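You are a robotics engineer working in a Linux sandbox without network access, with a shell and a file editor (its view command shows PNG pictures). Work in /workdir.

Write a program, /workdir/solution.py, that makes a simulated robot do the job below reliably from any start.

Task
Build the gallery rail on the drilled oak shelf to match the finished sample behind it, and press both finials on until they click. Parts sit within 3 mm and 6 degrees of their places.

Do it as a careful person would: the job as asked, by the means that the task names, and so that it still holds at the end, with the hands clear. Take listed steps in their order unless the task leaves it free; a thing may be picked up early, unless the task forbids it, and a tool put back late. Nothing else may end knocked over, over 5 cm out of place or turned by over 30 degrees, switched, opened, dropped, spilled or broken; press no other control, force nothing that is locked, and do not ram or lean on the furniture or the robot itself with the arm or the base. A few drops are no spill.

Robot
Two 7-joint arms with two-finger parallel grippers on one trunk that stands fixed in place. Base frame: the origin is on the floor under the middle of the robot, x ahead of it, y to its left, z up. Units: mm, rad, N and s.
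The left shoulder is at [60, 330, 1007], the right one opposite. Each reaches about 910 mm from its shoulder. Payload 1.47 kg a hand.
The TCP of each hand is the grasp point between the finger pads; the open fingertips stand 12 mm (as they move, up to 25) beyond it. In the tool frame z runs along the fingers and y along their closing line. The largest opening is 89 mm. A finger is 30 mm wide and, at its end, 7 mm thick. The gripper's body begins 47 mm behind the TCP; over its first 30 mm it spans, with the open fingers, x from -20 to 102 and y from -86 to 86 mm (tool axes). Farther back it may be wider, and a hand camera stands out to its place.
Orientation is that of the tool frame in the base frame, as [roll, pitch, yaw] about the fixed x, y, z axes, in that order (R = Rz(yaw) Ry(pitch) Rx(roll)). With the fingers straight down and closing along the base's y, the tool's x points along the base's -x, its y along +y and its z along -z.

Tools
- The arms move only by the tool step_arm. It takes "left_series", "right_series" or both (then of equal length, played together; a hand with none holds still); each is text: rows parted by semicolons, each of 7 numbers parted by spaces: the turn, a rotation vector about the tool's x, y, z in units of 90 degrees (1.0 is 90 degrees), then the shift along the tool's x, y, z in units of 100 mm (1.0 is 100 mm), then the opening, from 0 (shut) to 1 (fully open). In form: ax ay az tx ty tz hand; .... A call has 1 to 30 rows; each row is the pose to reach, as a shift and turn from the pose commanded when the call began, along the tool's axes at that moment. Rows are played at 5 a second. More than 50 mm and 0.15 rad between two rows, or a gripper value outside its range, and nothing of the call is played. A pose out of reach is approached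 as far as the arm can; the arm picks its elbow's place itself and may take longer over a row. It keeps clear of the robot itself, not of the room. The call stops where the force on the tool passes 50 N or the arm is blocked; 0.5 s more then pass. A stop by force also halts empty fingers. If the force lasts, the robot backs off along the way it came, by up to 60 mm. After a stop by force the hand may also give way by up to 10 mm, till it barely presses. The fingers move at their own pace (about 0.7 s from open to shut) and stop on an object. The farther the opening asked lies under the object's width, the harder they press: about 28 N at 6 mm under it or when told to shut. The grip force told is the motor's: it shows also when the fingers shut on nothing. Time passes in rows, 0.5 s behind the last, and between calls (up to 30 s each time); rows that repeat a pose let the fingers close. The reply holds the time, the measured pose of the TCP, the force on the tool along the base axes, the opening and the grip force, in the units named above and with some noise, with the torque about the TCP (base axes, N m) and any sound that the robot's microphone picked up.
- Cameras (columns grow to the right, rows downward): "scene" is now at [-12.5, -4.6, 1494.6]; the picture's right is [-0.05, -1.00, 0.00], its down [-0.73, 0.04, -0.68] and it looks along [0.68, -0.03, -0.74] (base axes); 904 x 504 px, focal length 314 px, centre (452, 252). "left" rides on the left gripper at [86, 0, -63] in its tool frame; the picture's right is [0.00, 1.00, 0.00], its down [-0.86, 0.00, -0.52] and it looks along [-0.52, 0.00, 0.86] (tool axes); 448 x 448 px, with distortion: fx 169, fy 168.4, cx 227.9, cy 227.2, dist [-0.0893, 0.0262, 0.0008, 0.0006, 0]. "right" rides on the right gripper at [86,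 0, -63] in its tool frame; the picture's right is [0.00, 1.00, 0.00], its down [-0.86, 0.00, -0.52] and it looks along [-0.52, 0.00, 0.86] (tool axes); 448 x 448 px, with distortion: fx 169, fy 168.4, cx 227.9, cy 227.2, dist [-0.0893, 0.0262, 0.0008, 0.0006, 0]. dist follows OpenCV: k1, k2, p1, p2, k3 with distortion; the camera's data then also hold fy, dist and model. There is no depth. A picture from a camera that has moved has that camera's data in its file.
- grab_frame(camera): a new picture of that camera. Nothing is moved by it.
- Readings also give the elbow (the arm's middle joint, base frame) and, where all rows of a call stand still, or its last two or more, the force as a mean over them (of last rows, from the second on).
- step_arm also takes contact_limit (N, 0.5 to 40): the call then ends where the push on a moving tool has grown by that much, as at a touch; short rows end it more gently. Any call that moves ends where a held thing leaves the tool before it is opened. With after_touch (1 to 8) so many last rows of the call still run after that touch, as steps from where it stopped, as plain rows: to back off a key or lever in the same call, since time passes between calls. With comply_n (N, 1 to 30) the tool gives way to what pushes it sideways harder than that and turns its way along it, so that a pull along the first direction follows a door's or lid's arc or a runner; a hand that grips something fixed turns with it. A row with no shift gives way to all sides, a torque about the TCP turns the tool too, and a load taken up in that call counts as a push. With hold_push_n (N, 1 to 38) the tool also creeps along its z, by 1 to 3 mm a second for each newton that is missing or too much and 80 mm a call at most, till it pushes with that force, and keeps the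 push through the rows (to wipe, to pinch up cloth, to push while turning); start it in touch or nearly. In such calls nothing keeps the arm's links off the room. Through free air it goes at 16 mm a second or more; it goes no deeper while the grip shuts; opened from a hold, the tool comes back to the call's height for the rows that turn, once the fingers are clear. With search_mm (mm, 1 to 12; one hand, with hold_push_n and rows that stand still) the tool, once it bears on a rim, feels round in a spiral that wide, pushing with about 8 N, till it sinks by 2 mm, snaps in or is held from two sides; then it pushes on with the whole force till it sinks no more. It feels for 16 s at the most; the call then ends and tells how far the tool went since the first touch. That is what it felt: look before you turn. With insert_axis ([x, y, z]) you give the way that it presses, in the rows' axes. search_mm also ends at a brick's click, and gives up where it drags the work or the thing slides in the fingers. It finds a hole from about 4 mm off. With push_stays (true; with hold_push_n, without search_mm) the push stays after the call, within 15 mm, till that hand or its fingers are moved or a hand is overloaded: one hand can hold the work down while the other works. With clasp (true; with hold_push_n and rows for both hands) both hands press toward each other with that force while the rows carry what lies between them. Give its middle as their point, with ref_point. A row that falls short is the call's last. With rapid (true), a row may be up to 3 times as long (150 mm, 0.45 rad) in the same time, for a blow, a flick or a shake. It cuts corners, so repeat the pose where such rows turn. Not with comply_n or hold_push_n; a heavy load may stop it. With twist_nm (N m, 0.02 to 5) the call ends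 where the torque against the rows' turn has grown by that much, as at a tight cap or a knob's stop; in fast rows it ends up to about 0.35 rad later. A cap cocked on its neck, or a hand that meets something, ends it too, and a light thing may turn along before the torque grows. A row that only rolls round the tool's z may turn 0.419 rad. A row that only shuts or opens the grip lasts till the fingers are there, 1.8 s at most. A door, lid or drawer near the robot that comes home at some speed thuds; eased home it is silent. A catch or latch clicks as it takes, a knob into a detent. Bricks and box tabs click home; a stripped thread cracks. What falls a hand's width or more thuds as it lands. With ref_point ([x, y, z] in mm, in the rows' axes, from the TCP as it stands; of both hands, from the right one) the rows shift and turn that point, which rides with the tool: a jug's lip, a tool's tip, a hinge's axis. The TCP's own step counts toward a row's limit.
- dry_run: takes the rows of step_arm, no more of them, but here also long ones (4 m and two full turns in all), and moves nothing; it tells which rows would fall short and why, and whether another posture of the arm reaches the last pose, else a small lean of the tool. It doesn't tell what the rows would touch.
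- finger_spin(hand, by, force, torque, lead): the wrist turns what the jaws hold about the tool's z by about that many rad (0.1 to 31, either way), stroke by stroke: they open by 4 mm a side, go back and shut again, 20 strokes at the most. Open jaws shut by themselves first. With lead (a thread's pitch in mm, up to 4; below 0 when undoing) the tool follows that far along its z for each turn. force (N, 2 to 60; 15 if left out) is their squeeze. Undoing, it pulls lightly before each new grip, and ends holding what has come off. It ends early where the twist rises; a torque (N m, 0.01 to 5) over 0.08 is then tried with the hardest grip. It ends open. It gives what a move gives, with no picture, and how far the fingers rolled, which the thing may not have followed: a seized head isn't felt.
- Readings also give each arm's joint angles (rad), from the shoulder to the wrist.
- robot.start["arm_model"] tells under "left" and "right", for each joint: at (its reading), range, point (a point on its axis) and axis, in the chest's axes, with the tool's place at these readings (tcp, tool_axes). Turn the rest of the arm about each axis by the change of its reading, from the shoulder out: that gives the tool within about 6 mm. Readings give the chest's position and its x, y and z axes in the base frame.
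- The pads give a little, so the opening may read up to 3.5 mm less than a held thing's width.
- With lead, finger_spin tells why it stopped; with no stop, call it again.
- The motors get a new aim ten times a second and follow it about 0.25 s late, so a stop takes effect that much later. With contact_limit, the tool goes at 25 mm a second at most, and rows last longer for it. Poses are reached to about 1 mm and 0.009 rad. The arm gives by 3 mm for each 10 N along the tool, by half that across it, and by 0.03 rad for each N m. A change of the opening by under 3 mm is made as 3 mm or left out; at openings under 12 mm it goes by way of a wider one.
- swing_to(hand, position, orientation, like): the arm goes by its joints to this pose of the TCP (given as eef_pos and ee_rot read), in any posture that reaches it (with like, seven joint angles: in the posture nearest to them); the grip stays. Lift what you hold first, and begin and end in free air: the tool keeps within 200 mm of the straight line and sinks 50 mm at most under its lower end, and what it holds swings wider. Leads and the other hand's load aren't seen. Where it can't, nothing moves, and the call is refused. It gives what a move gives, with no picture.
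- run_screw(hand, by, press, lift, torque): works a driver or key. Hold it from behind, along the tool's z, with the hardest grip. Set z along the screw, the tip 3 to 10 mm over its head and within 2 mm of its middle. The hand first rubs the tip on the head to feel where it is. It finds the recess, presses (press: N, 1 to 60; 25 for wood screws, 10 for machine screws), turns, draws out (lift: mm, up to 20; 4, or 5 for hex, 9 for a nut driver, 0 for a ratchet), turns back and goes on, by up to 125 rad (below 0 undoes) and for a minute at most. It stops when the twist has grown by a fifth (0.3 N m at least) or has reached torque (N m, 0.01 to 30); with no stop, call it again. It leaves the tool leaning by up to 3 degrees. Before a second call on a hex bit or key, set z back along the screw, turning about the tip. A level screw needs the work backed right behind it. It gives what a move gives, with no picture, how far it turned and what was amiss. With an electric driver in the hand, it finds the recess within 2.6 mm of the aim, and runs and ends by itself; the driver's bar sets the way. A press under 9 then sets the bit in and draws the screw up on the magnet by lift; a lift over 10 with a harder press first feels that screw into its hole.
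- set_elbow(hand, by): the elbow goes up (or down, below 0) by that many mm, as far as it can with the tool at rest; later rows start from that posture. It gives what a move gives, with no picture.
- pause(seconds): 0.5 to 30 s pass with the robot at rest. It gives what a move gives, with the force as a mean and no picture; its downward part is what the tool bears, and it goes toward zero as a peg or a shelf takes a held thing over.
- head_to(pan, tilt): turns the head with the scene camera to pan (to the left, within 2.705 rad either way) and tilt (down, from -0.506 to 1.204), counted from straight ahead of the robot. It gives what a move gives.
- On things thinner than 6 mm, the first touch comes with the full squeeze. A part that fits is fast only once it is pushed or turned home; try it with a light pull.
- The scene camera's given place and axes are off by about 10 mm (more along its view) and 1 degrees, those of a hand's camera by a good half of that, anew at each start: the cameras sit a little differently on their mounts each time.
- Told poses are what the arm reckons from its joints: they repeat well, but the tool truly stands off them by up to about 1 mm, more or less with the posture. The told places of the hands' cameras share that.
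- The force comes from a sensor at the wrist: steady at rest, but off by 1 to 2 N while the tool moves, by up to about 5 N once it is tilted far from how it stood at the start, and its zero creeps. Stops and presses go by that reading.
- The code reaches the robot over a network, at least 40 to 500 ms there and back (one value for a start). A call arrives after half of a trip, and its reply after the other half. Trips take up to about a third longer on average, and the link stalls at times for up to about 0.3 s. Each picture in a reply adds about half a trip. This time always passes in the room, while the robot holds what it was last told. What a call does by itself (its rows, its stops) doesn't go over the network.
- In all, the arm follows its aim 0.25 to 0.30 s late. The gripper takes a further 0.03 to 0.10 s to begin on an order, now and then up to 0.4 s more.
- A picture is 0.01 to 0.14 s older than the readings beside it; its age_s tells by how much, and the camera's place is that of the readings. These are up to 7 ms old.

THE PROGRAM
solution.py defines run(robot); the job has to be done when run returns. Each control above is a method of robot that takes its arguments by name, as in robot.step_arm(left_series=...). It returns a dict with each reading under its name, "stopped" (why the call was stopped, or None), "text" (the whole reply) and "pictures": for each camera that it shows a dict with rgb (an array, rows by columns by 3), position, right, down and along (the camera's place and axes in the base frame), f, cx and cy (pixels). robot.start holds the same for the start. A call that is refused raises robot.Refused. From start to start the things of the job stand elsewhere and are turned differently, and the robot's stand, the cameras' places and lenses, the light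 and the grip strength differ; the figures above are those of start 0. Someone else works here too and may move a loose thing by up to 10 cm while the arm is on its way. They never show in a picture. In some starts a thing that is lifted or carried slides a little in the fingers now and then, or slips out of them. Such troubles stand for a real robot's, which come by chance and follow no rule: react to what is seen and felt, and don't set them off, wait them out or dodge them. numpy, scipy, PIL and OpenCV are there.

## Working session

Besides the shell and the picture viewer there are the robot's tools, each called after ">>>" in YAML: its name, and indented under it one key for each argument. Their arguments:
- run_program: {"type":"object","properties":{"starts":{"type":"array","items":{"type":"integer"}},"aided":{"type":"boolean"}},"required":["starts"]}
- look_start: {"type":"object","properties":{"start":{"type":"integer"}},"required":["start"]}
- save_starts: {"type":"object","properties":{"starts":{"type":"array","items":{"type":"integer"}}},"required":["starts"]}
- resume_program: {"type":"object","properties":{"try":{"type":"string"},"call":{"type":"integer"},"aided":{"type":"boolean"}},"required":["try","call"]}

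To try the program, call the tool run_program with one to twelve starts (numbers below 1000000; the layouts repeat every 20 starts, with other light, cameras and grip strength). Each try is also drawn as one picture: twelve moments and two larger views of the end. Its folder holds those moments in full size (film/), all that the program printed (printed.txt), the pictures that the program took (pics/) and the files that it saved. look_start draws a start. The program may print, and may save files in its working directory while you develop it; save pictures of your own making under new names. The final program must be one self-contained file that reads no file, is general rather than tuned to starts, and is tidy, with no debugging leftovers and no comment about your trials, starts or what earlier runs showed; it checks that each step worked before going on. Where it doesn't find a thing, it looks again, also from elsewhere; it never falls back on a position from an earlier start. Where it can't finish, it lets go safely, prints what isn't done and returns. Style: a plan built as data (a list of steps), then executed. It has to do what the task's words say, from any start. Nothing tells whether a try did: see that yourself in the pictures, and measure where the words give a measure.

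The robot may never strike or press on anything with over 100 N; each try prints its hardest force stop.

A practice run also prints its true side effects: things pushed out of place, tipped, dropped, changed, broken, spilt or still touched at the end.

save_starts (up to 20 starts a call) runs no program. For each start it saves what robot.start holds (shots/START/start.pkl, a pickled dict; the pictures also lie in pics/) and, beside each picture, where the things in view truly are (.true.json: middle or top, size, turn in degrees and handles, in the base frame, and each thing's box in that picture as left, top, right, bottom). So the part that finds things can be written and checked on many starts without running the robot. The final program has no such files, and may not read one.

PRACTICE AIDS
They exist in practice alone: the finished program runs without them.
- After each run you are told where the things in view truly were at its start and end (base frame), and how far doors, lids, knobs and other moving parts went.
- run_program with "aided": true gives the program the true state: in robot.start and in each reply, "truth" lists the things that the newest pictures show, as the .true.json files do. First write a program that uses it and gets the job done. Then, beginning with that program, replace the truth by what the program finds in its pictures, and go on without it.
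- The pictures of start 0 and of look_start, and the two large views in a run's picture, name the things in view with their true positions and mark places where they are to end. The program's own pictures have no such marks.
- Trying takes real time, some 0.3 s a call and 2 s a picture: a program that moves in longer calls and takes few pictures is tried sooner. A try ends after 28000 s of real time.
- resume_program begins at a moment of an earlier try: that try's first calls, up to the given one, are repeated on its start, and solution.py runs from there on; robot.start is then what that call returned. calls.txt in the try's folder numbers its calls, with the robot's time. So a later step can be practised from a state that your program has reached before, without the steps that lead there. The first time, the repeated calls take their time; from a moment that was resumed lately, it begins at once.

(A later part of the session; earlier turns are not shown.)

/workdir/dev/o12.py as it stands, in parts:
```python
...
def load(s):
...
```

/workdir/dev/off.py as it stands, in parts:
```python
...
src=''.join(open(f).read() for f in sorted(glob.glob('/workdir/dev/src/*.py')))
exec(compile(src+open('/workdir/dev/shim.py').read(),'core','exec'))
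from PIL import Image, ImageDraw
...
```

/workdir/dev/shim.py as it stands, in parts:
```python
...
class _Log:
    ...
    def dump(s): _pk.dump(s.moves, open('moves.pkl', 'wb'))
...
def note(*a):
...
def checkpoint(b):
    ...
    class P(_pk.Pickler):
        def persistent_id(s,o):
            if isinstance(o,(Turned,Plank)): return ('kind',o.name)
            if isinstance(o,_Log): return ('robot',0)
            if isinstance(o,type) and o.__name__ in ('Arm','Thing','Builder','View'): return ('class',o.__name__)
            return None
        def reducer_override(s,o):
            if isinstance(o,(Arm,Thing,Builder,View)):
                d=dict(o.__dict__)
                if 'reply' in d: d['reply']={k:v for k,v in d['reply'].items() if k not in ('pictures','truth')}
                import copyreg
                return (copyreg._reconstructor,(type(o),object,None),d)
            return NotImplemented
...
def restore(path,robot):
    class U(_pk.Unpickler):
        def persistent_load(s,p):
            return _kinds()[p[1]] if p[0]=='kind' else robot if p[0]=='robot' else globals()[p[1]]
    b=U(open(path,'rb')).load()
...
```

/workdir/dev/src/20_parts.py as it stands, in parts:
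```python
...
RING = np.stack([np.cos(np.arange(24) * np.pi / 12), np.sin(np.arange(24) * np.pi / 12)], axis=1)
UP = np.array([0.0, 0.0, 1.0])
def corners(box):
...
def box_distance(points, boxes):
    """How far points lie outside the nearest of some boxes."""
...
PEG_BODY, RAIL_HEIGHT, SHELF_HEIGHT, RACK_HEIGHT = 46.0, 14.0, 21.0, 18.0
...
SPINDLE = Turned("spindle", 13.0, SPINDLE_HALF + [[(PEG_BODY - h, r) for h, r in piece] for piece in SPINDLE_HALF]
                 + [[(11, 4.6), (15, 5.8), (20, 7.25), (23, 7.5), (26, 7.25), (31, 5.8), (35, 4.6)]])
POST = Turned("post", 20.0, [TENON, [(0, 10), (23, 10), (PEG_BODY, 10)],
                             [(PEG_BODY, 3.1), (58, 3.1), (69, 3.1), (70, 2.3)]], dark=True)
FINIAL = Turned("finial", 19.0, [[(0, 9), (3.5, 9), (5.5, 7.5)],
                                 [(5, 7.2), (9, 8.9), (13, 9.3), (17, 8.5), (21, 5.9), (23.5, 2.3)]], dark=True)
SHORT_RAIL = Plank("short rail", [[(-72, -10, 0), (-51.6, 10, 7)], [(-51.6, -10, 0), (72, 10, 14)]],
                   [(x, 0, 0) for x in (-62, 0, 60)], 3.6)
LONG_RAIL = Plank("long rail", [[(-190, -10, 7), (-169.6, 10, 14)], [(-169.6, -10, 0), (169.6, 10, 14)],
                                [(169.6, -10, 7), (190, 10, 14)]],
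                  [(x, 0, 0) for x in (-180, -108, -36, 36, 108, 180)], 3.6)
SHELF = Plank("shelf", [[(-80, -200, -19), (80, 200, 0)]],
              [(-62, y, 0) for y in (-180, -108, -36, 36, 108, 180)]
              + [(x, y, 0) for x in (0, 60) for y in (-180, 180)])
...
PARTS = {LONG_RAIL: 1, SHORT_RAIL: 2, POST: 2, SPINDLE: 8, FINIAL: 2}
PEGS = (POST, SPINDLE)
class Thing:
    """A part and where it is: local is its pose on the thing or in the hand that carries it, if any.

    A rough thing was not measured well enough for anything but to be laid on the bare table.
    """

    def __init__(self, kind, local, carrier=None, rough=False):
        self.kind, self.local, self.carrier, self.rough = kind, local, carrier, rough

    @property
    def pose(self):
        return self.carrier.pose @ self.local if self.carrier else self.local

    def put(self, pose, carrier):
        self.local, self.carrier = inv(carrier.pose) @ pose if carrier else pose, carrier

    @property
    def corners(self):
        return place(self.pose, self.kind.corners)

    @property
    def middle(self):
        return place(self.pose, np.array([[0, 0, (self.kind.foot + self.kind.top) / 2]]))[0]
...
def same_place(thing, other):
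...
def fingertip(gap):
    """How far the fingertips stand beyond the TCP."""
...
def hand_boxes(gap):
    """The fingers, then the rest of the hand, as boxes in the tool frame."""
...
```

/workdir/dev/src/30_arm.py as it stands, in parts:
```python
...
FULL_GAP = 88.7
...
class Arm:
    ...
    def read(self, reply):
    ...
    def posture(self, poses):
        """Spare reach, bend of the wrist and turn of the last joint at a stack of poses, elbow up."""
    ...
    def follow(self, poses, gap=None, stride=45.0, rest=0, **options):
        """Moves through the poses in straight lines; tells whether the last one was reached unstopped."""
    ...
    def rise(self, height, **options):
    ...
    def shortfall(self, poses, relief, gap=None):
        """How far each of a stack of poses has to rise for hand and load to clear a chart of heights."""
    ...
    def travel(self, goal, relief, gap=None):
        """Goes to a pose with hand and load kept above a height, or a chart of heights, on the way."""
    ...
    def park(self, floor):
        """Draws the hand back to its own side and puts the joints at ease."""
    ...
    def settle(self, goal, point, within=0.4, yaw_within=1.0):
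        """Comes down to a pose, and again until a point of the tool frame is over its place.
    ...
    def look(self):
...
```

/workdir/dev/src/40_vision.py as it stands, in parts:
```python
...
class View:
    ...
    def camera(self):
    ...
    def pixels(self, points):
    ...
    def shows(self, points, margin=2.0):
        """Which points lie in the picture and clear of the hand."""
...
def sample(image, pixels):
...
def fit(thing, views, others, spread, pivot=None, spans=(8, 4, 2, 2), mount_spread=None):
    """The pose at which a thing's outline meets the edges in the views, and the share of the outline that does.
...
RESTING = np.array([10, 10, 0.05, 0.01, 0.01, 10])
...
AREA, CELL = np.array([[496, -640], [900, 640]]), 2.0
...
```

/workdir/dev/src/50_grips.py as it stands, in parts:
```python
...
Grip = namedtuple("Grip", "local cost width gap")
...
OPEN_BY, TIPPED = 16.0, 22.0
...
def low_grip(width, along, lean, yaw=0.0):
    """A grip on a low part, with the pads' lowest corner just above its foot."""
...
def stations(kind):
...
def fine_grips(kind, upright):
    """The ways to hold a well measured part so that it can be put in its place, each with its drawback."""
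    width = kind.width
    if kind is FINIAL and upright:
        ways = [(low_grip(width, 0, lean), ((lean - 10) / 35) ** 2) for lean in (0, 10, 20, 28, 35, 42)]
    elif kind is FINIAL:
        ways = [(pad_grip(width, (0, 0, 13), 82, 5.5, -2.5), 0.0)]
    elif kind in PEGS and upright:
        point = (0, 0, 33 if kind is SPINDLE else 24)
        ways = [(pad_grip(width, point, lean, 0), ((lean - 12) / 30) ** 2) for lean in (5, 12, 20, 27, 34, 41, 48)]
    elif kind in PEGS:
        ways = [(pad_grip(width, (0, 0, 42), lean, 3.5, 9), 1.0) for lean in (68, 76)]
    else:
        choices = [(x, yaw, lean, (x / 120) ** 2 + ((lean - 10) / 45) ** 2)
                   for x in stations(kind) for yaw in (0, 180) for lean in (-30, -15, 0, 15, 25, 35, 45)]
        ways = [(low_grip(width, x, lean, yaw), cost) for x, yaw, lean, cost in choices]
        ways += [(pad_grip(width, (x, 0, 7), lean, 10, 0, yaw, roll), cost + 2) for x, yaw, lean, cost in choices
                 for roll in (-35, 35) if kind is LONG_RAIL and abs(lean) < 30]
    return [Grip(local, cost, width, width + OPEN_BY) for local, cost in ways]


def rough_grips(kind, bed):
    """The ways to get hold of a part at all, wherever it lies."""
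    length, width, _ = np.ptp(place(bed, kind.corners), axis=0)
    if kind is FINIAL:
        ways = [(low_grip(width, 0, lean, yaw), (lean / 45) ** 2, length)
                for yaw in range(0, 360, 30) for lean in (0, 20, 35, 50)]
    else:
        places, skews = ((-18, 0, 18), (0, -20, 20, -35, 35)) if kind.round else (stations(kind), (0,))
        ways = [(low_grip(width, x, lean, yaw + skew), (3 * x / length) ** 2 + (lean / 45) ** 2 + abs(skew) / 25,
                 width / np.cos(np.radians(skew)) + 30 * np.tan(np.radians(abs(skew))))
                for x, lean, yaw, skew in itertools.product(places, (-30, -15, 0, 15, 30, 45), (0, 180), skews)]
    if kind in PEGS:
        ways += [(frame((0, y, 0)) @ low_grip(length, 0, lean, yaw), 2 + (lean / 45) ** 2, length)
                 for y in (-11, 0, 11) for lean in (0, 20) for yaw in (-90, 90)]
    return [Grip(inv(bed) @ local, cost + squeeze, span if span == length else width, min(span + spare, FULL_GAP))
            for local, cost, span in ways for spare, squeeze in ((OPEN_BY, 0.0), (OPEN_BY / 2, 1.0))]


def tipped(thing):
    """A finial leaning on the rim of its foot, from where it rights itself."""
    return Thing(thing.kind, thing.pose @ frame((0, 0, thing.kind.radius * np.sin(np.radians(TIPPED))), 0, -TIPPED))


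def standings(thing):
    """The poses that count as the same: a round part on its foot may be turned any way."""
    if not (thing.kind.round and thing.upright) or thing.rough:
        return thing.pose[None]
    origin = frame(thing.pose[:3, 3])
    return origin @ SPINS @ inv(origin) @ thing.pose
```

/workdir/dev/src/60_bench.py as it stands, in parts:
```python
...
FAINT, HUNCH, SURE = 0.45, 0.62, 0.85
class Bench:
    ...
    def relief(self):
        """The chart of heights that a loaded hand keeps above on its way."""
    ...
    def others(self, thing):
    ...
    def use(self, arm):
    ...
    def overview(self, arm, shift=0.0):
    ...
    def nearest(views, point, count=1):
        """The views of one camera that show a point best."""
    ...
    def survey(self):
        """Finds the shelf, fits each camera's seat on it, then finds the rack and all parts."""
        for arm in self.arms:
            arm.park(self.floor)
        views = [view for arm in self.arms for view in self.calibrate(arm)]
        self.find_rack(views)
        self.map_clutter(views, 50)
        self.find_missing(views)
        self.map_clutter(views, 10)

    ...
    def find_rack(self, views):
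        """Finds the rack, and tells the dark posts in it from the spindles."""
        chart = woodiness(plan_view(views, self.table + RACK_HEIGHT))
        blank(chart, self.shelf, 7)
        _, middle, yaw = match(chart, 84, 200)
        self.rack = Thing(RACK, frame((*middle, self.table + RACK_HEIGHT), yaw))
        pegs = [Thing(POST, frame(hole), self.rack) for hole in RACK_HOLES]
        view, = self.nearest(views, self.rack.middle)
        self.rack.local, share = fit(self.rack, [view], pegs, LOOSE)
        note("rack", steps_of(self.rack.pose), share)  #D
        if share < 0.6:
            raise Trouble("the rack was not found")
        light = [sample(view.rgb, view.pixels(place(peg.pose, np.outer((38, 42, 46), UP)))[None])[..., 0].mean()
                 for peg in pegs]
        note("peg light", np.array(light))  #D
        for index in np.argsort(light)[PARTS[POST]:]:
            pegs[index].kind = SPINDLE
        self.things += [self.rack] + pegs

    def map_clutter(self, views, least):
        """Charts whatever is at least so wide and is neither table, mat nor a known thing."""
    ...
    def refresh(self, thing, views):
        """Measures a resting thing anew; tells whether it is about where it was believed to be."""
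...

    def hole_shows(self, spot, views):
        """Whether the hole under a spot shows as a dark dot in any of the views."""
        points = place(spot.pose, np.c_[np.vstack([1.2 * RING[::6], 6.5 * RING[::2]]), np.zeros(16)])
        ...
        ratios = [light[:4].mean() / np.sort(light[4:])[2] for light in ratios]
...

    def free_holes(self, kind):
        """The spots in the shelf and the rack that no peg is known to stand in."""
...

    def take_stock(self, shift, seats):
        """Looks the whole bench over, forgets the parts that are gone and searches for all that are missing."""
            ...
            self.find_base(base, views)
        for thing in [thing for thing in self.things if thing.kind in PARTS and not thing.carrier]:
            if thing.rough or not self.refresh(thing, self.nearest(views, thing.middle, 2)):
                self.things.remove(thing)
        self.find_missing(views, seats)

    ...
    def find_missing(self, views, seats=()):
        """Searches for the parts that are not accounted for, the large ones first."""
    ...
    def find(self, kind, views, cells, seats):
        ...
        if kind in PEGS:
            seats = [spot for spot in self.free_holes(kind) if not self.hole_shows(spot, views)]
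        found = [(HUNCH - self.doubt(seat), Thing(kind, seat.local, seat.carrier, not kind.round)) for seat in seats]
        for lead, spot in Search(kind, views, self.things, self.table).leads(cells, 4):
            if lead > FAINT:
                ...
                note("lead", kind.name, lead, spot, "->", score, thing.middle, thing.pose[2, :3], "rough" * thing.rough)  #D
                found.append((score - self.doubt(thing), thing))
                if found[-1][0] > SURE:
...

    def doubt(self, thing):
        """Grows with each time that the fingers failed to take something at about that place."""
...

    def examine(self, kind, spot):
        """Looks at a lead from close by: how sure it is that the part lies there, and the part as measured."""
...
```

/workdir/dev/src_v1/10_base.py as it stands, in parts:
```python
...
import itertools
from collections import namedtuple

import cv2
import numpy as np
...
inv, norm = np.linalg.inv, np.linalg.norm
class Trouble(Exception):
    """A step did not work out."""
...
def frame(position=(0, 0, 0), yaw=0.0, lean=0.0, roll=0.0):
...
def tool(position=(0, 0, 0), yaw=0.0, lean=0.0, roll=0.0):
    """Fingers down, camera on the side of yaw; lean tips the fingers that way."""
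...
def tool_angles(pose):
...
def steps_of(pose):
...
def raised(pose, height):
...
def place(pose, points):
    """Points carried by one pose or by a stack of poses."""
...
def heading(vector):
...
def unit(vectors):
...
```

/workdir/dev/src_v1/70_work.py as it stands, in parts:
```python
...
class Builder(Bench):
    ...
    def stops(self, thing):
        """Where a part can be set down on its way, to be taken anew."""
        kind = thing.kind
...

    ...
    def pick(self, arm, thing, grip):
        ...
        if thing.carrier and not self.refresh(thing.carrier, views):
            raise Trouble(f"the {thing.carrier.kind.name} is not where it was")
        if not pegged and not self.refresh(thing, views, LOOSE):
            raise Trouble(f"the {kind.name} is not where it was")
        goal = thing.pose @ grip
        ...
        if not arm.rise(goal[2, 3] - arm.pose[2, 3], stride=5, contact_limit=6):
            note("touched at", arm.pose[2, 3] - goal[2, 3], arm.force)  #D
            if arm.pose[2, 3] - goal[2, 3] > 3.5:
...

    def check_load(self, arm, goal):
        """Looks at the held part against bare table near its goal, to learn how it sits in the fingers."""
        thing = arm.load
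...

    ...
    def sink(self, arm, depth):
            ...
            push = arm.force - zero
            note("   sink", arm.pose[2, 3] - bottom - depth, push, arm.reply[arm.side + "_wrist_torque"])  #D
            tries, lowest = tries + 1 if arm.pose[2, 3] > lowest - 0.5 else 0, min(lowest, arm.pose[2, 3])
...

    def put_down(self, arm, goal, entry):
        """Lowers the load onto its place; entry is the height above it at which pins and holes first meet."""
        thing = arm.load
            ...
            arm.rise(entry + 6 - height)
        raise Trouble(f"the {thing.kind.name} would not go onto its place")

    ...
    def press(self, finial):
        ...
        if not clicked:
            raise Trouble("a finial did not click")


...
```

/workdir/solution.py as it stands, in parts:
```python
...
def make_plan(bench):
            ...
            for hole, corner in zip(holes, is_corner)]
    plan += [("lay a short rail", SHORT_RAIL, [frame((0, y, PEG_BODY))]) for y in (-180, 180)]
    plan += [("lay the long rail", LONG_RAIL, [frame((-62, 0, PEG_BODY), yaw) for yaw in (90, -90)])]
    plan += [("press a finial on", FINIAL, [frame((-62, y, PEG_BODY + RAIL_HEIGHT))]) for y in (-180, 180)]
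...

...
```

```bash
cd /workdir; python - <<'E'
p='dev/src/50_grips.py'; s=open(p).read()
a=s.index('def rough_grips'); b=s.index('def tipped')
s=s[:a]+'''def rough_grips(kind, bed):
    """The ways to get hold of a part at all, wherever it lies: across it, askew or, a peg, by its ends."""
    length, width, _ = np.ptp(place(bed, kind.corners), axis=0)
    if kind is FINIAL:
        ways = [(low_grip(width, 0, lean, yaw), (lean / 45) ** 2, width, length)
                for yaw in range(0, 360, 30) for lean in (0, 20, 35, 50)]
    else:
        places, skews = ((-18, 0, 18), (0, -20, 20, -35, 35)) if kind.round else (stations(kind), (0,))
        ways = [(low_grip(width, x, lean, yaw + skew), (3 * x / length) ** 2 + (lean / 45) ** 2 + abs(skew) / 25,
                 width, width / np.cos(np.radians(skew)) + 30 * np.tan(np.radians(abs(skew))))
                for x, lean, yaw, skew in itertools.product(places, (-30, -15, 0, 15, 30, 45), (0, 180), skews)]
    if kind in PEGS:
        ways += [(frame((0, y, 0)) @ low_grip(length, 0, lean, yaw), 2 + (lean / 45) ** 2, length, length)
                 for y in (-11, 0, 11) for lean in (0, 20) for yaw in (-90, 90)]
    return [Grip(inv(bed) @ local, cost + squeeze, held, min(span + spare, FULL_GAP))
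            for local, cost, held, span in ways for spare, squeeze in ((OPEN_BY, 0.0), (OPEN_BY / 2, 1.0))]


def passing_grips(rail, sign, yaw):
    """The grips of giver and taker for a quarter turn of a rail, and the bed that it then has."""
    def across(bed, along):
        width = np.ptp(place(bed, rail.kind.corners)[:, 1])
        local = inv(bed) @ low_grip(width, along * np.cos(np.radians(yaw)), 0, yaw)
        return Grip(local, 0.0, width, width + OPEN_BY)

    give = across(rail.bed, -28)
    turned = max(rail.kind.beds, key=lambda bed: sign * bed[2, :3] @ give.local[:3, 1])
    return give, across(turned, 28), turned


'''+s[b:]
open(p,'w').write(s)

p='dev/src/20_parts.py'; s=open(p).read()
s=s.replace('''    @property
    def pegged''','''    @property
    def overturned(self):
        return not (self.kind.round or self.upright)

    @property
    def pegged''')
open(p,'w').write(s)

p='dev/src/10_base.py'; s=open(p).read()
s=s.replace("from collections import namedtuple\n","from collections import namedtuple\nfrom contextlib import suppress\n")
open(p,'w').write(s)

p='dev/src/60_bench.py'; s=open(p).read()
s=s.replace('''        self.find_rack(views)
        self.map_clutter(views, 50)''','''        for shift in (40, -40, None):
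            if self.find_rack(views):
                break
            if shift is None:
                raise Trouble("the rack was not found")
            views = [view for arm in self.arms for view in self.overview(arm, shift)]
        self.map_clutter(views, 50)''')
s=s.replace('''        if share < 0.6:
            raise Trouble("the rack was not found")
''','''        if share < 0.6:
            return False
''').replace('''        self.things += [self.rack] + pegs
''','''        self.things += [self.rack] + pegs
        return True
''')
a=s.index('    def hole_shows'); b=s.index('    def free_holes')
s=s[:a]+'''    def is_there(self, thing, views):
        """Whether a peg hides the dark dot of its hole, or a finial darkens the rail under it."""
        if thing.kind is FINIAL:
            inward = unit((self.shelf.middle - thing.middle) @ self.shelf.pose[:3, 1] * self.shelf.pose[:3, 1])
            inner, outer = np.c_[6.5 * RING[::2], np.full(12, 4)], np.outer(np.linspace(22, 55, 12), inward)
        else:
            inner, outer = (np.c_[radius * RING[::2], np.zeros(12)] for radius in (1.2, 6.5))
        points = thing.pose[:3, 3] + np.vstack([inner, outer])
        lights = [sample(view.rgb[..., 0], view.pixels(points)[None])[0] for view in views
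                  if view.shows(points[:12]).all() and unit(view.camera[:3, 3] - points[0])[2] > 0.6]
        shades = [np.median(light[:12]) / np.sort(light[12:])[2] for light in lights]
        note("   there?", thing.kind.name, thing.pose[:3, 3], np.array(shades))  #D
        return np.median(shades or 0) < 0.75 if thing.kind is FINIAL else min(shades, default=1) > 0.72

'''+s[b:]
s=s.replace("if not self.hole_shows(spot, views)]","if self.is_there(spot, views)]")
a=s.index('        for thing in [thing for thing in self.things if thing.kind in PARTS and not thing.carrier]'); b=s.index('        self.find_missing(views, seats)')
s=s[:a]+'''        for thing in [thing for thing in self.things if thing.kind in PARTS]:
            near = self.nearest(views, thing.middle, 2)
            if thing.rough or not (thing.carrier or self.refresh(thing, near)):
                self.things.remove(thing)
            elif thing.carrier and thing.kind is FINIAL and not self.is_there(thing, near):
                self.things.remove(thing)
'''+s[b:]
s=s.replace('''        found = [(HUNCH - self.doubt(seat), Thing(kind, seat.local, seat.carrier, not kind.round)) for seat in seats]
''','''        elif kind is FINIAL:
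            seats = [seat for seat in seats if self.is_there(seat, self.nearest(views, seat.middle, 2))]
        found = [(HUNCH, Thing(kind, seat.local, seat.carrier, rough=not kind.round)) for seat in seats]
''')
a=s.index('                found.append((score - self.doubt'); b=s.index('    def doubt')
s=s[:a]+'''                found += [(score, thing)] * (score > FAINT)
                if score - self.doubt(thing) > SURE:
                    break
        if found:
            self.things.append(max(found, key=lambda lead: lead[0] - self.doubt(lead[1]))[1])
        note("FOUND" if found else "NOT FOUND", kind.name, self.things[-1].middle, self.things[-1].carrier and "seat")  #D

'''+s[b:]
s=s.replace("found += [(score, thing)] * (score > FAINT)","found += [(score, thing)] if score > FAINT else []")
open(p,'w').write(s)
E
rm dev/src/70_work.py
cat > dev/src/70_plan.py <<'E'
# ---------------------------------------------------------------- choosing arm, grip and way

Leg = namedtuple("Leg", "cost arm thing grip goal spot", defaults=[None] * 5)
HOVER, RELAY_COST = 55.0, 2.0


def cheapest(legs):
    return min(legs, key=lambda leg: leg.cost, default=Leg(np.inf))


class Planner(Bench):
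    """Finds the easiest way to move a part. A leg is one move with one grip, from where it is to a spot."""

    def crowding(self, tools, thing, width, gap):
        """How little room the hand has round a thing at each of a stack of tool poses; infinite if it has none."""
        shut = place(tools, np.vstack([corners(box) for box in hand_boxes(width)]))
        clear = shut[..., 2] - self.table
        for base in (self.shelf, self.rack):
            clear = np.minimum(clear, box_distance(place(inv(base.pose), shut), base.kind.boxes))
        free = (clear[:, :64].min(axis=1) > 1.2) & (clear[:, 64:].min(axis=1) > 6)
        cost = np.where(free, 0.0, np.inf)
        solid = np.vstack([place(other.pose, other.kind.skin) for other in self.others(thing)])
        coarse = self.clutter[::4, ::4]
        cells = AREA[0] + CELL * 4 * np.argwhere(coarse & ~ndimage.binary_erosion(coarse))
        unknown = np.vstack([np.c_[cells, np.full(len(cells), self.table + height)] for height in (50, 100, 150)])
        for points, least, wanted in ((solid, 1.5, 8.0), (unknown, -np.inf, 12.0)):
            points = points[norm(points[:, :2] - tools[:, :2, 3].mean(axis=0), axis=1) < 200 + thing.kind.reach]
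            if len(points) and free.any():
                space = box_distance(place(np.float32(inv(tools[free])), np.float32(points)), hand_boxes(gap)).min(axis=1)
                cost[free] += np.where(space < least, np.inf, np.minimum(np.maximum(0, 1 - space / wanted) ** 2, 3))
        return cost

    def access(self, thing, spot, ways):
        """For each arm and grip, how awkward it is to hold the thing at a spot, and the tool's best pose for it."""
        tools = standings(spot)[None] @ np.array([way.local for way in ways])[:, None]
        strain = np.array([np.maximum(arm.strain(tools), arm.strain(raised(tools, HOVER))) for arm in self.arms])
        cost = np.where(strain > 1.5, np.inf, strain + [(arm.posture(tools)[2] / 200) ** 2 for arm in self.arms])
        for size in {(way.width, way.gap) for way in ways}:
            chosen = np.isfinite(cost).any(axis=0) & np.array([[(way.width, way.gap) == size] for way in ways])
            if chosen.any():
                cost[:, chosen] += self.crowding(tools[chosen], thing, *size)
        return cost.min(axis=2), tools[np.arange(len(ways)), cost.argmin(axis=2)]

    def legs(self, thing, starts, ways, ends):
        """The easiest leg from each start to one of the ends, which are given as (spot, cost of going on from there)."""
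        ends = [(spot, rest) for spot, rest in ends if rest < np.inf]
        if not (ends and ways):
            return [Leg(np.inf)] * len(starts)
        tips = thing.kind is FINIAL and not starts[0].upright and not ends[0][0].rough
        arrivals = [self.access(thing, tipped(spot) if tips else spot, ways) for spot, _ in ends]
        onward = np.array([cost + rest for (cost, _), (_, rest) in zip(arrivals, ends)]) + [way.cost for way in ways]
        found = []
        for start in starts:
            cost, takes = self.access(thing, start, ways)
            total = cost + self.misgiving(takes) + onward
            end, arm, way = np.unravel_index(np.argmin(total), total.shape)
            grip, spot = ways[way]._replace(local=inv(start.pose) @ takes[arm, way]), ends[end][0]
            goal = Thing(thing.kind, None)
            goal.put(arrivals[end][1][arm, way] @ inv(grip.local), spot.carrier)
            found.append(Leg(total.min(), self.arms[arm], thing, grip, goal, spot))
        return found

    def misgiving(self, tools):
        """A cost for the tool poses that are much like one at which a grip failed."""
        return sum(2.0 * (norm((tools - pose)[..., :3, :] * [25, 25, 25, 1], axis=(-2, -1)) < 12)
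                   for pose in self.failed_grips)

    def routes(self, thing, starts, goals, relay=True):
        """The first leg of the easiest way to one of the goals, from each of some spots that the thing may have."""
        ends = [(goal, 0.0) for goal in goals if thing.kind is not FINIAL or starts[0].upright]
        stops = self.stops(thing) if relay else []
        if stops:
            ends += [(stop, RELAY_COST + leg.cost) for stop, leg in zip(stops, self.routes(thing, stops, goals, False))]
        return self.legs(thing, starts, fine_grips(thing.kind, starts[0].upright), ends)

    def stops(self, thing):
        """Where a part can be set down on its way, to be taken anew."""
        kind = thing.kind
        if kind is LONG_RAIL:
            height = PEG_BODY + RAIL_HEIGHT * 0.75
            return [Thing(kind, frame((x, 5, height), 90, 1.1), self.shelf) for x in (0, 30, 55)]
        if kind is FINIAL:
            points = np.array([(x, y, self.table) for x in (540, 590) for y in range(-160, 161, 80)])
            return [Thing(kind, frame(point)) for point in points[self.room(points, thing) > 35]]
        spots = self.free_holes(kind) if kind in PEGS else [
            Thing(kind, frame((18 * np.cos(np.radians(yaw)) ** 2, y, 0), yaw), self.shelf)
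            for y in (-72, 0, 72) for yaw in range(0, 360, 30)]
        return [spot for spot in spots if self.is_free(spot, self.others(thing))]

    @staticmethod
    def is_free(spot, things):
        return all(box_distance(place(inv(spot.pose) @ thing.pose, thing.kind.skin), spot.kind.boxes).min() > 6
                   for thing in things if thing.kind in PARTS)

    def table_spots(self, thing):
        """Roomy spots on the bare table, left, right and midway, for a part on the side that it now lies on."""
        yaws, zones = range(0, 360, 30), np.arange(-450, 451, 25)[:36].reshape(3, -1)
        poses = np.array([[[frame((x, y, self.table), yaw) for x in range(535, 760, 20) for y in zone]
                           for zone in zones] for yaw in yaws]) @ thing.bed
        room = self.room(place(poses, thing.kind.skin[::4]), thing).min(axis=-1)
        distance = norm(poses[..., :3, 3] - thing.pose[:3, 3], axis=-1)
        cost = np.where(room > 10, 3 * np.maximum(0, 1 - room / 50) ** 2 + distance / 500, np.inf)
        cost += np.maximum(0, poses[..., 0, 3] - 620) / 300
        return [(Thing(thing.kind, row[np.argmin(costs)], rough=True), costs.min())
                for row, costs in zip(poses.reshape(-1, *poses.shape[2:]), cost.reshape(-1, cost.shape[2]))
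                if costs.min() < np.inf]

    def table_leg(self, thing, ways, goals, arm=None):
        """The easiest leg onto the bare table, to a spot from where the part can be brought on."""
        ends = self.table_spots(thing)
        spots = [spot for spot, _ in ends]
        if not spots:
            return Leg(np.inf)
        onward = [self.handover(thing, spot)[0] for spot in spots] if spots[0].overturned else \
            self.routes(thing, spots, goals)
        ends = [(spot, cost + min(leg.cost, 15)) for (spot, cost), leg in zip(ends, onward)]
        return self.legs(thing, [Thing(thing.kind, thing.pose, rough=True)], ways, ends, arm)[0]

    def handover(self, rail, spot):
        """The easiest way to take a rail at a spot so that passing it on turns it toward upright, and the taker's grip."""
        found = []
        for (index, giver), yaw in itertools.product(enumerate(self.arms), (0, 180)):
            give, take, turned = passing_grips(spot, giver.sign, yaw)
            if turned[2, 2] > spot.bed[2, 2] + 0.5:
                found.append((Leg(self.access(rail, spot, [give])[0][index, 0], giver, rail, give), take))
        return min(found, key=lambda option: option[0].cost)


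E
python - <<'E'
p='/workdir/dev/src/70_plan.py'; s=open(p).read()
s=s.replace("def legs(self, thing, starts, ways, ends):","def legs(self, thing, starts, ways, ends, only=None):")
s=s.replace("""            total = cost + self.misgiving(takes) + onward
""","""            cost[[only not in (None, arm) for arm in self.arms]] = np.inf
            total = cost + self.misgiving(takes) + onward
""")
s=s.replace("norm(points[:, :2] - tools[:, :2, 3].mean(axis=0), axis=1) < 200 + thing.kind.reach]","box_distance(points[:, :2], [np.percentile(tools[:, :2, 3], (0, 100), axis=0)]) < 170]")
open(p,'w').write(s)
E
cat > dev/src/80_work.py <<'E'
# ---------------------------------------------------------------- handling

ENTRY = {SPINDLE: 10.0, POST: 10.0, SHORT_RAIL: 24.0, LONG_RAIL: 17.0, FINIAL: 10.0}
PAD = np.array([[-15.0, 0, 25], [15, 0, 25]])
IN_HAND = np.array([[0.6, 0.8, 0.6, 0.3, 0.7, 0.3], [2, 0.8, 2, 0.3, 8, 0.3]])
WIGGLES = [(1, 0), (-1, 1), (-1, -1), (1, -1)]
RETRIES = np.vstack([(0, 0), 2 * RING[::8], (0, 0), 2 * RING[4::8], 3.6 * RING[::3]])
NEST = 10.0


class Handler(Planner):
    """Takes, carries, puts down and presses."""
    origin = None

    # ------------------------------------------------------------ taking

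    def pick(self, arm, thing, grip):
        kind = thing.kind
        self.use(arm)
        away = -(thing.pose @ grip.local)[:3, 2] if thing.rough and kind is FINIAL else UP
        hover = frame(HOVER * away) @ thing.pose @ grip.local
        extra = max(0, arm.shortfall(hover, self.relief(), FULL_GAP))
        arm.travel(raised(hover, extra), self.floor, FULL_GAP)
        views = [arm.look()]
        if thing.carrier and not self.refresh(thing.carrier, views):
            raise Trouble(f"the {thing.carrier.kind.name} is not where it was")
        if not (thing.pegged or thing.rough or self.refresh(thing, views)):
            self.things.remove(thing)
            raise Trouble(f"the {kind.name} is not where it was")
        goal = thing.pose @ grip.local
        above = max(thing.corners[:, 2].max() - place(goal, PAD)[:, 2].min(), 0) + (8 if thing.rough else 4)
        arm.follow([arm.aim], grip.gap, rest=2)
        arm.follow([frame(HOVER * away) @ goal, frame((above + 8) * away) @ goal], stride=20)
        arm.settle(frame(above * away) @ goal, PAD.mean(axis=0), 0.6)
        if not self.close_on(arm, goal, away, grip, 7.0 if thing.rough else 3.5):
            self.things.remove(thing)
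            self.failed_grips.append(goal)
            raise Trouble(f"the fingers did not get hold of the {kind.name}")
        self.origin = Thing(kind, thing.local, thing.carrier)
        thing.put(thing.pose, arm)
        arm.load, arm.held_width = thing, arm.opening
        if thing.rough:
            if not arm.follow([frame((25 if away is UP else HOVER) * away + 3 * UP) @ arm.aim], stride=5, contact_limit=10):
                raise Trouble(f"the {kind.name} is caught")
        else:
            arm.follow([raised(arm.aim, 4), raised(arm.aim, 14)])

    @staticmethod
    def close_on(arm, goal, away, grip, slack):
        """Goes the last bit to a grip and shuts the fingers; tells whether they met the part and nothing else."""
        if not arm.follow([frame(away * (away @ (goal - arm.pose)[:3, 3])) @ arm.aim], stride=5, contact_limit=6):
            note("touched at", away @ (arm.pose - goal)[:3, 3], arm.force)  #D
            if away @ (arm.pose - goal)[:3, 3] > slack:
                return False
            arm.follow([frame(1.5 * away) @ arm.aim])
        arm.grip(0)
        note("gripped", arm.opening, arm.force, steps_of(inv(goal) @ arm.pose))  #D
        return (grip.width - 2.5 if slack < 5 else 4) < arm.opening < grip.width + 6

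    def lookout(self, arm, near):
        """A pose like the given one and near it, in which the load hangs low over bare table."""
        thing = arm.load
        shifts = np.array([(x, y, 0) for x in range(-312, 97, 12) for y in range(-240, 241, 12)], float)
        poses = np.tile(near, (len(shifts), 1, 1))
        poses[:, :3, 3] += shifts
        poses[:, 2, 3] += arm.shortfall(poses, self.relief()) + 1
        eyes, points = (poses @ arm.mount)[:, None, :3, 3], place(poses @ thing.local, thing.kind.skin[::7])
        behind = eyes + (points - eyes) * (eyes[..., 2:] - self.table) / (eyes - points)[..., 2:]
        room = self.room(np.concatenate([behind, points], axis=1), thing)
        cost = norm(shifts, axis=1) + 2 * poses[:, 2, 3] + 100 * arm.strain(poses)
        return poses[np.argmin(cost + 25 * np.maximum(0, 16 - room).mean(axis=1))]

    def check_load(self, arm, goal):
        """Looks at the held part against bare table near its goal, to learn how it sits in the fingers."""
        thing = arm.load
        arm.travel(self.lookout(arm, goal.pose @ inv(thing.local)), self.relief())
        view = arm.look()
        pivot = view.tool @ frame((0, 0, fingertip(thing.kind.width) - 9))
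        fits = [fit(thing, [view], self.others(thing), spread, pivot) for spread in IN_HAND]
        for pose, share in fits:  #D
            note("in hand", steps_of(inv(pivot) @ pose @ inv(thing.pose) @ pivot), share, "at", thing.middle)  #D
        pose, share = fits[0] if fits[0][1] > fits[1][1] - 0.15 else fits[1]
        if share > 0.5:
            thing.put(pose, arm)

    # ------------------------------------------------------------ putting

    @staticmethod
    def sink(arm, depth):
        """Lowers the load gently by up to depth, going where a chamfer pushes it; tells whether it came to bear."""
        arm.follow([arm.aim], rest=2)
        bottom, zero, tries, lowest = arm.pose[2, 3] - depth, arm.force, 0, np.inf
        while tries < 3:
            if arm.rise(bottom - arm.aim[2, 3], stride=1, contact_limit=2):
                return False
            arm.rise(-2, rest=2)
            push = arm.force - zero
            note("   sink", arm.pose[2, 3] - bottom - depth, push, arm.reply[arm.side + "_wrist_torque"])  #D
            tries, lowest = tries + 1 if arm.pose[2, 3] > lowest - 0.5 else 0, min(lowest, arm.pose[2, 3])
            if norm(push[:2]) > max(0.6, 0.33 * push[2]):
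                arm.follow([frame((*unit(push[:2]), 1)) @ arm.aim])
            elif push[2] > 1.2:
                break
        return True

    def aim_at(self, arm, goal, entry):
        """Measures load and goal anew; a peg also feels for the top beside its hole."""
        thing = arm.load
        self.check_load(arm, goal)
        arm.travel(raised(goal.pose @ inv(thing.local), entry + 30), self.relief())
        if goal.carrier and not self.refresh(goal.carrier, [arm.look()]):
            raise Trouble(f"the {goal.carrier.kind.name} is not where it was")
        if thing.kind in PEGS:
            aside = 8 * unit((goal.carrier.middle - goal.middle) * [1, 1, 0])
            arm.follow([frame(aside + (0, 0, entry + 10)) @ goal.pose @ inv(thing.local)])
            if self.sink(arm, 18):
                note("flat at", thing.pose[2, 3] - goal.pose[2, 3])  #D
                thing.put(raised(thing.pose, goal.pose[2, 3] + entry - thing.pose[2, 3]), arm)
            arm.rise(goal.pose[2, 3] + entry + 6 - thing.pose[2, 3])

    def put_down(self, arm, goal, entry):
        """Lowers the load onto its place; entry is the height above it at which pins and holes first meet."""
        thing = arm.load
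        for attempt, shift in enumerate(RETRIES):
            if attempt % 4 == 0:
                self.aim_at(arm, goal, entry)
            key = place(thing.local, np.array([[0, 0, thing.kind.foot]]))[0]
            pose = frame((*shift, 0)) @ goal.pose @ inv(thing.local)
            arm.settle(raised(pose, entry + 4), key, 0.4 if entry else 2, 0.15 if thing.kind is LONG_RAIL else 0.4)
            before = steps_of(inv(goal.pose) @ thing.pose)  #D
            bears = self.sink(arm, entry + 11)
            for wiggle in WIGGLES + [None]:
                height = thing.pose[2, 3] - goal.pose[2, 3]
                note("put", np.array(shift), "from", before, "to", steps_of(inv(goal.pose) @ thing.pose), arm.opening, bears)  #D
                if bears and height < 4:
                    return
                if wiggle is None or not bears or height > entry - 1.8:
                    break
                arm.follow([frame((*wiggle, 3)) @ arm.aim])
                bears = self.sink(arm, height + 8)
            arm.rise(entry + 6 - height)
        raise Trouble(f"the {thing.kind.name} would not go onto its place")

    def let_go(self, arm, spot, gap):
        thing, arm.load = arm.load, None
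        thing.local, thing.carrier, thing.rough = spot.local, spot.carrier, spot.rough
        arm.aim[2, 3] = arm.pose[2, 3]
        arm.grip(gap)
        arm.rise(45)

    def lay(self, arm, above):
        """Lowers the load from a pose just over the table until it touches, and lets go."""
        thing = arm.load
        arm.travel(above, self.relief())
        arm.rise(-35, stride=2, contact_limit=3)
        self.let_go(arm, Thing(thing.kind, thing.pose, rough=True), arm.opening + OPEN_BY)

    def unload(self, arm):
        """Gets a hand empty and clear: a peg goes back into its hole, any other part onto the table."""
        with suppress(Trouble):
            if arm.holding and self.origin.pegged:
                self.put_down(arm, self.origin, ENTRY[arm.load.kind])
                self.let_go(arm, self.origin, arm.opening + OPEN_BY)
        with suppress(Trouble):
            if arm.holding:
                self.lay(arm, self.lookout(arm, arm.aim))
        if arm.load:
            self.things.remove(arm.load)
            arm.load = None
        if not arm.parked:
            arm.grip(arm.gap or arm.opening + OPEN_BY)
            arm.rise(50)
            arm.park(self.floor)

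    def pass_over(self, giver, taker, grip):
        """Passes a rail from one hand to the other, which comes at it from a quarter turn further round."""
        rail = giver.load
        giver.travel(tool((580, 0, self.floor + 50), roll=-45 * giver.sign), self.relief())
        goal = rail.pose @ grip.local
        taker.travel(goal @ frame((0, 0, -60)), self.floor, grip.gap)
        if not self.close_on(taker, goal, -goal[:3, 2], grip, 3.5):
            taker.grip(grip.gap)
            taker.follow([goal @ frame((0, 0, -60))])
            self.use(giver)
            raise Trouble(f"the {rail.kind.name} could not be passed to the other hand")
        rail.put(rail.pose, taker)
        giver.load, taker.load, taker.held_width = None, rail, taker.opening
        giver.grip(giver.opening + OPEN_BY)
        giver.follow([giver.aim @ frame((0, 0, -60))])
        self.use(taker)

    def press_on(self, finial):
        """Presses on a finial with its top nested between the fingertips until it clicks; tells whether it did."""
        ways = [Grip(tool((0, 0, 15), 0, 0, roll) @ frame((0, 0, -7 - fingertip(NEST))), (roll / 25) ** 2, NEST, 3 * NEST)
                for roll in range(-35, 36, 5)]
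        cost, poses = self.access(finial, finial, ways)
        index = np.unravel_index(np.argmin(cost + [way.cost for way in ways]), cost.shape)
        arm, pose = self.arms[index[0]], poses[index]
        self.use(arm)
        arm.travel(raised(pose, 30), self.floor, NEST)
        arm.settle(raised(pose, 7), PAD.mean(axis=0), 0.8)
        arm.follow([arm.aim], rest=2)
        zero, clicked, moving = arm.force, False, True
        while moving and not clicked and arm.pose[2, 3] > pose[2, 3] - 12 and arm.force[2] - zero[2] < 44:
            drift, step = (arm.pose - pose)[:2, 3], 3 if arm.force[2] - zero[2] < 36 else 1.5
            moving = arm.follow([frame((*-0.5 * drift, -step)) @ arm.aim], rest=2) and arm.aim[2, 3] > pose[2, 3] - 60
            clicked = any(sound in arm.reply.get("heard", "") for sound in ("snap", "click"))
            note("press", tool_angles(pose), arm.aim[2, 3] - pose[2, 3], arm.pose[:3, 3] - pose[:3, 3], arm.force - zero, arm.opening)  #D
        arm.follow([raised(pose, 2)], stride=10)
        arm.follow([raised(pose, 40)], 3 * NEST)
        return clicked


E
cat > dev/src/90_run.py <<'E'
# ---------------------------------------------------------------- the job

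MOVES, MISHAPS = 70, 14


class Step:
    """Something to do for one of some goals on the shelf. Steps of one stage may be done in any order."""

    def __init__(self, stage, text, action, goals):
        self.stage, self.text, self.action, self.goals = stage, text, action, goals
        self.kind, self.thing = goals[0].kind, None


class Builder(Handler):
    """Works through a plan, and picks up again after a mishap."""
    plan = ()

    @property
    def todo(self):
        return [step for step in self.plan if step.thing not in self.things]

    @property
    def stage(self):
        return [step for step in self.todo if step.stage == self.todo[0].stage]

    @property
    def unplaced(self):
        return [thing for thing in self.things if thing.kind in PARTS and all(thing is not s.thing for s in self.plan)]

    def goals_for(self, kind):
        return [goal for step in self.todo if step.kind is kind for goal in step.goals]

    def build(self, plan):
        self.plan, mishaps, stocked = plan, 0, True
        for _ in range(MOVES):
            if not self.todo or mishaps > MISHAPS:
                return
            try:
                if not stocked:
                    seats = [step.goals[0] for step in self.stage if step.action is Builder.bring]
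                    self.take_stock((0, 40, -40)[(mishaps - 1) % 3], seats)
                    stocked = True
                checkpoint(self)  #D
                self.advance()
            except Trouble as trouble:
                print(f"Mishap: {trouble}.")
                note("TROUBLE", trouble)  #D
                mishaps, stocked = mishaps + 1, False
                for arm in sorted(self.arms, key=lambda arm: arm.parked):
                    self.unload(arm)

    def advance(self):
        """Makes the most urgent move that there is a way for."""
        needed = [thing for thing in self.unplaced if any(thing.kind is step.kind for step in self.stage)]
        moves = [(Builder.clear_away, thing) for thing in self.unplaced if thing.rough and self.doubt(thing) < 0.15]
        moves += [(step.action, step) for step in self.stage]
        moves += [(Builder.turn_over, thing) for thing in needed if thing.overturned and not thing.rough]
        moves += [(Builder.clear_away, thing) for thing in needed if not thing.pegged]
        if not any(move(self, subject) for move, subject in moves):
            raise Trouble(f"no way to {self.todo[0].text}")

    def bring(self, step):
        """Brings a part to the step's goal, or one leg nearer to it."""
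        things = [thing for thing in self.unplaced if thing.kind is step.kind and not (thing.rough or thing.overturned)]
        leg = Leg(np.inf)
        for relay in (False, True):
            for thing in things if leg.cost > RELAY_COST else ():
                in_the_way = [other for other in self.unplaced if other is not thing]
                goals = [goal for goal in step.goals if self.is_free(goal, in_the_way)]
                leg = cheapest([leg] + self.routes(thing, [thing], goals, relay))
        if leg.cost == np.inf:
            return False
        report(step.text, leg)  #D
        arm, thing = leg.arm, leg.thing
        met = [step for step in self.stage if step.kind is thing.kind and same_place(step.goals[0], leg.spot)]
        self.pick(arm, thing, leg.grip)
        self.put_down(arm, leg.goal, ENTRY[thing.kind] if met or thing.kind in PEGS else 0.0)
        self.let_go(arm, leg.spot, leg.grip.gap)
        if met or thing.pegged:
            arm.grip(FULL_GAP)
            views = [arm.look()]
            note("after", fit(thing, views, [], RESTING / 10)[1])  #D
            if thing.kind.round and not self.is_there(thing, views):
                self.things.remove(thing)
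                raise Trouble(f"the {thing.kind.name} did not stay where it was put")
        for step in met:
            step.thing = thing
        return True

    def press(self, step):
        finial = next(thing for thing in self.things if thing.kind is FINIAL and same_place(thing, step.goals[0]))
        if not self.press_on(finial):
            raise Trouble("a finial did not click")
        step.thing = finial
        return True

    def clear_away(self, thing):
        """Lays a part on a roomy spot of the bare table."""
        ways = rough_grips(thing.kind, thing.bed)
        cost, takes = self.access(thing, Thing(thing.kind, thing.pose, rough=True), ways)
        cost = (cost + self.misgiving(takes)).min(axis=0) + [way.cost for way in ways]
        ways = [ways[index] for index in np.argsort(cost)[:24] if cost[index] < np.inf]
        leg = self.table_leg(thing, ways, self.goals_for(thing.kind)) if ways else Leg(np.inf)
        if leg.cost < np.inf:
            report("clear away", leg)  #D
            thing.rough = True
            self.pick(leg.arm, thing, leg.grip)
            self.lay_out(leg)
        return leg.cost < np.inf

    def turn_over(self, rail):
        """Gives a rail that lies on its side or back a quarter turn."""
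        leg, grip = self.handover(rail, rail)
        if leg.cost < np.inf:
            note("===== turn over", leg.arm.side, rail.pose[2, :3], leg.cost)  #D
            taker = next(arm for arm in self.arms if arm is not leg.arm)
            self.pick(leg.arm, rail, leg.grip)
            self.pass_over(leg.arm, taker, grip)
            turned = Thing(rail.kind, tool(taker.pose[:3, 3]) @ inv(grip.local))
            self.lay_out(self.table_leg(rail, [grip], self.goals_for(rail.kind), taker, turned))
        return leg.cost < np.inf

    def lay_out(self, leg):
        """Ends a leg onto the table, and measures the part there."""
        if leg.cost == np.inf:
            raise Trouble("there is no room on the table")
        thing, bed = leg.thing, leg.spot.bed
        self.lay(leg.arm, raised(leg.goal.pose @ inv(thing.local), 15))
        self.things.remove(thing)
        there = leg.spot.pose @ inv(bed)
        score, thing = self.examine(thing.kind, np.r_[there[:3, 3], heading(there[:, 0]), 0])
        note("laid", score, thing.middle, thing.pose[2, :3], thing.rough)  #D
        if thing.rough:
            raise Trouble(f"the {thing.kind.name} is not where it was laid")
        self.things.append(thing)


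def make_plan(bench):
    """Pegs first, from the far end toward the rack; the short rails lie under the long one's laps."""
    def goals(kind, *poses):
        return [Thing(kind, pose, bench.shelf) for pose in poses]

    plan = []
    for hole in sorted(SHELF.holes, key=lambda hole: -norm(place(bench.shelf.pose, hole[None]) - bench.rack.middle)):
        kind = POST if hole[0] < 0 and abs(hole[1]) > 150 else SPINDLE
        plan.append(Step(1, f"stand a {kind.name}", Builder.bring, goals(kind, frame(hole))))
    for y in (-180, 180):
        plan.append(Step(2, "lay a short rail", Builder.bring, goals(SHORT_RAIL, frame((0, y, PEG_BODY)))))
    either_way = [frame((-62, 0, PEG_BODY), yaw) for yaw in (90, -90)]
    plan.append(Step(3, "lay the long rail", Builder.bring, goals(LONG_RAIL, *either_way)))
    for stage, y in ((4, -180), (6, 180)):
        seat = goals(FINIAL, frame((-62, y, PEG_BODY + RAIL_HEIGHT)))
        plan.append(Step(stage, "set a finial on its post", Builder.bring, seat))
        plan.append(Step(stage + 1, "press a finial home", Builder.press, seat))
    return plan


def run(robot):
    robot = _Log(robot)  #D
    builder = Builder(robot)
    try:
        builder.survey()
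        builder.build(make_plan(builder))
        for arm in builder.arms:
            arm.park(builder.floor)
    except Trouble as trouble:
        print(f"Gave up: {trouble}.")
    finally:  #D
        robot.dump()  #D
    for step in builder.todo:
        print(f"Not done: {step.text}.")
E
python - <<'E'
p='/workdir/dev/src/70_plan.py'; s=open(p).read()
s=s.replace('''    def table_spots(self, thing):
        """Roomy spots on the bare table, left, right and midway, for a part on the side that it now lies on."""''','''    def table_spots(self, thing, bed):
        """Roomy spots on the bare table, left, right and midway, for a part on one of its beds, with their costs."""''').replace("for zone in zones] for yaw in yaws]) @ thing.bed","for zone in zones] for yaw in yaws]) @ bed")
s=s.replace("def table_leg(self, thing, ways, goals, arm=None):","def table_leg(self, thing, bed, ways, goals, arm=None):").replace("ends = self.table_spots(thing)","ends = self.table_spots(thing, bed)")
s=s.replace('''is the easiest''','''is the easiest''').replace("found.append((Leg(self.access(rail, spot, [give])[0][index, 0], giver, rail, give), take))","found.append((Leg(self.access(rail, spot, [give])[0][index, 0], giver, rail, give), take, turned))")
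s=s.replace('''"""The easiest way to take a rail at a spot so that passing it on turns it toward upright, and the taker's grip."""''','''"""How best to take a rail at a spot so that passing it on turns it upward; the taker's grip; the new bed."""''')
open(p,'w').write(s)
p='/workdir/dev/src/90_run.py'; s=open(p).read()
s=s.replace("self.table_leg(thing, ways, self.goals_for","self.table_leg(thing, thing.bed, ways, self.goals_for").replace("leg, grip = self.handover","leg, grip, bed = self.handover")
s=s.replace("""            turned = Thing(rail.kind, tool(taker.pose[:3, 3]) @ inv(grip.local))
            self.lay_out(self.table_leg(rail, [grip], self.goals_for(rail.kind), taker, turned))""","""            self.lay_out(self.table_leg(rail, bed, [grip], self.goals_for(rail.kind), taker))""")
open(p,'w').write(s)
p='/workdir/dev/shim.py'; s=open(p).read()
s=s.replace("""            if isinstance(o,type) and o.__name__ in ('Arm','Thing','Builder','View'): return ('class',o.__name__)""","""            if isinstance(o,type) and o.__name__ in ('Arm','Thing','Builder','View','Step'): return ('class',o.__name__)
            if o is Builder.bring or o is Builder.press: return ('action',o.__name__)""")
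s=s.replace("isinstance(o,(Arm,Thing,Builder,View))","isinstance(o,(Arm,Thing,Builder,View,Step))")
s=s.replace("robot if p[0]=='robot' else globals()[p[1]]","robot if p[0]=='robot' else getattr(Builder,p[1]) if p[0]=='action' else globals()[p[1]]")
s+='''
def report(text,leg):
    note("=====",text,"%.2f"%leg.cost,leg.arm.side,leg.thing.middle,tool_angles(leg.thing.pose@leg.grip.local),"grip",leg.grip.local[:3,3],leg.grip.gap,"->",leg.goal.middle,tool_angles(leg.goal.pose@leg.grip.local))
'''
open(p,'w').write(s)
E
dev/make.sh
```

```text
1702 solution.py
```

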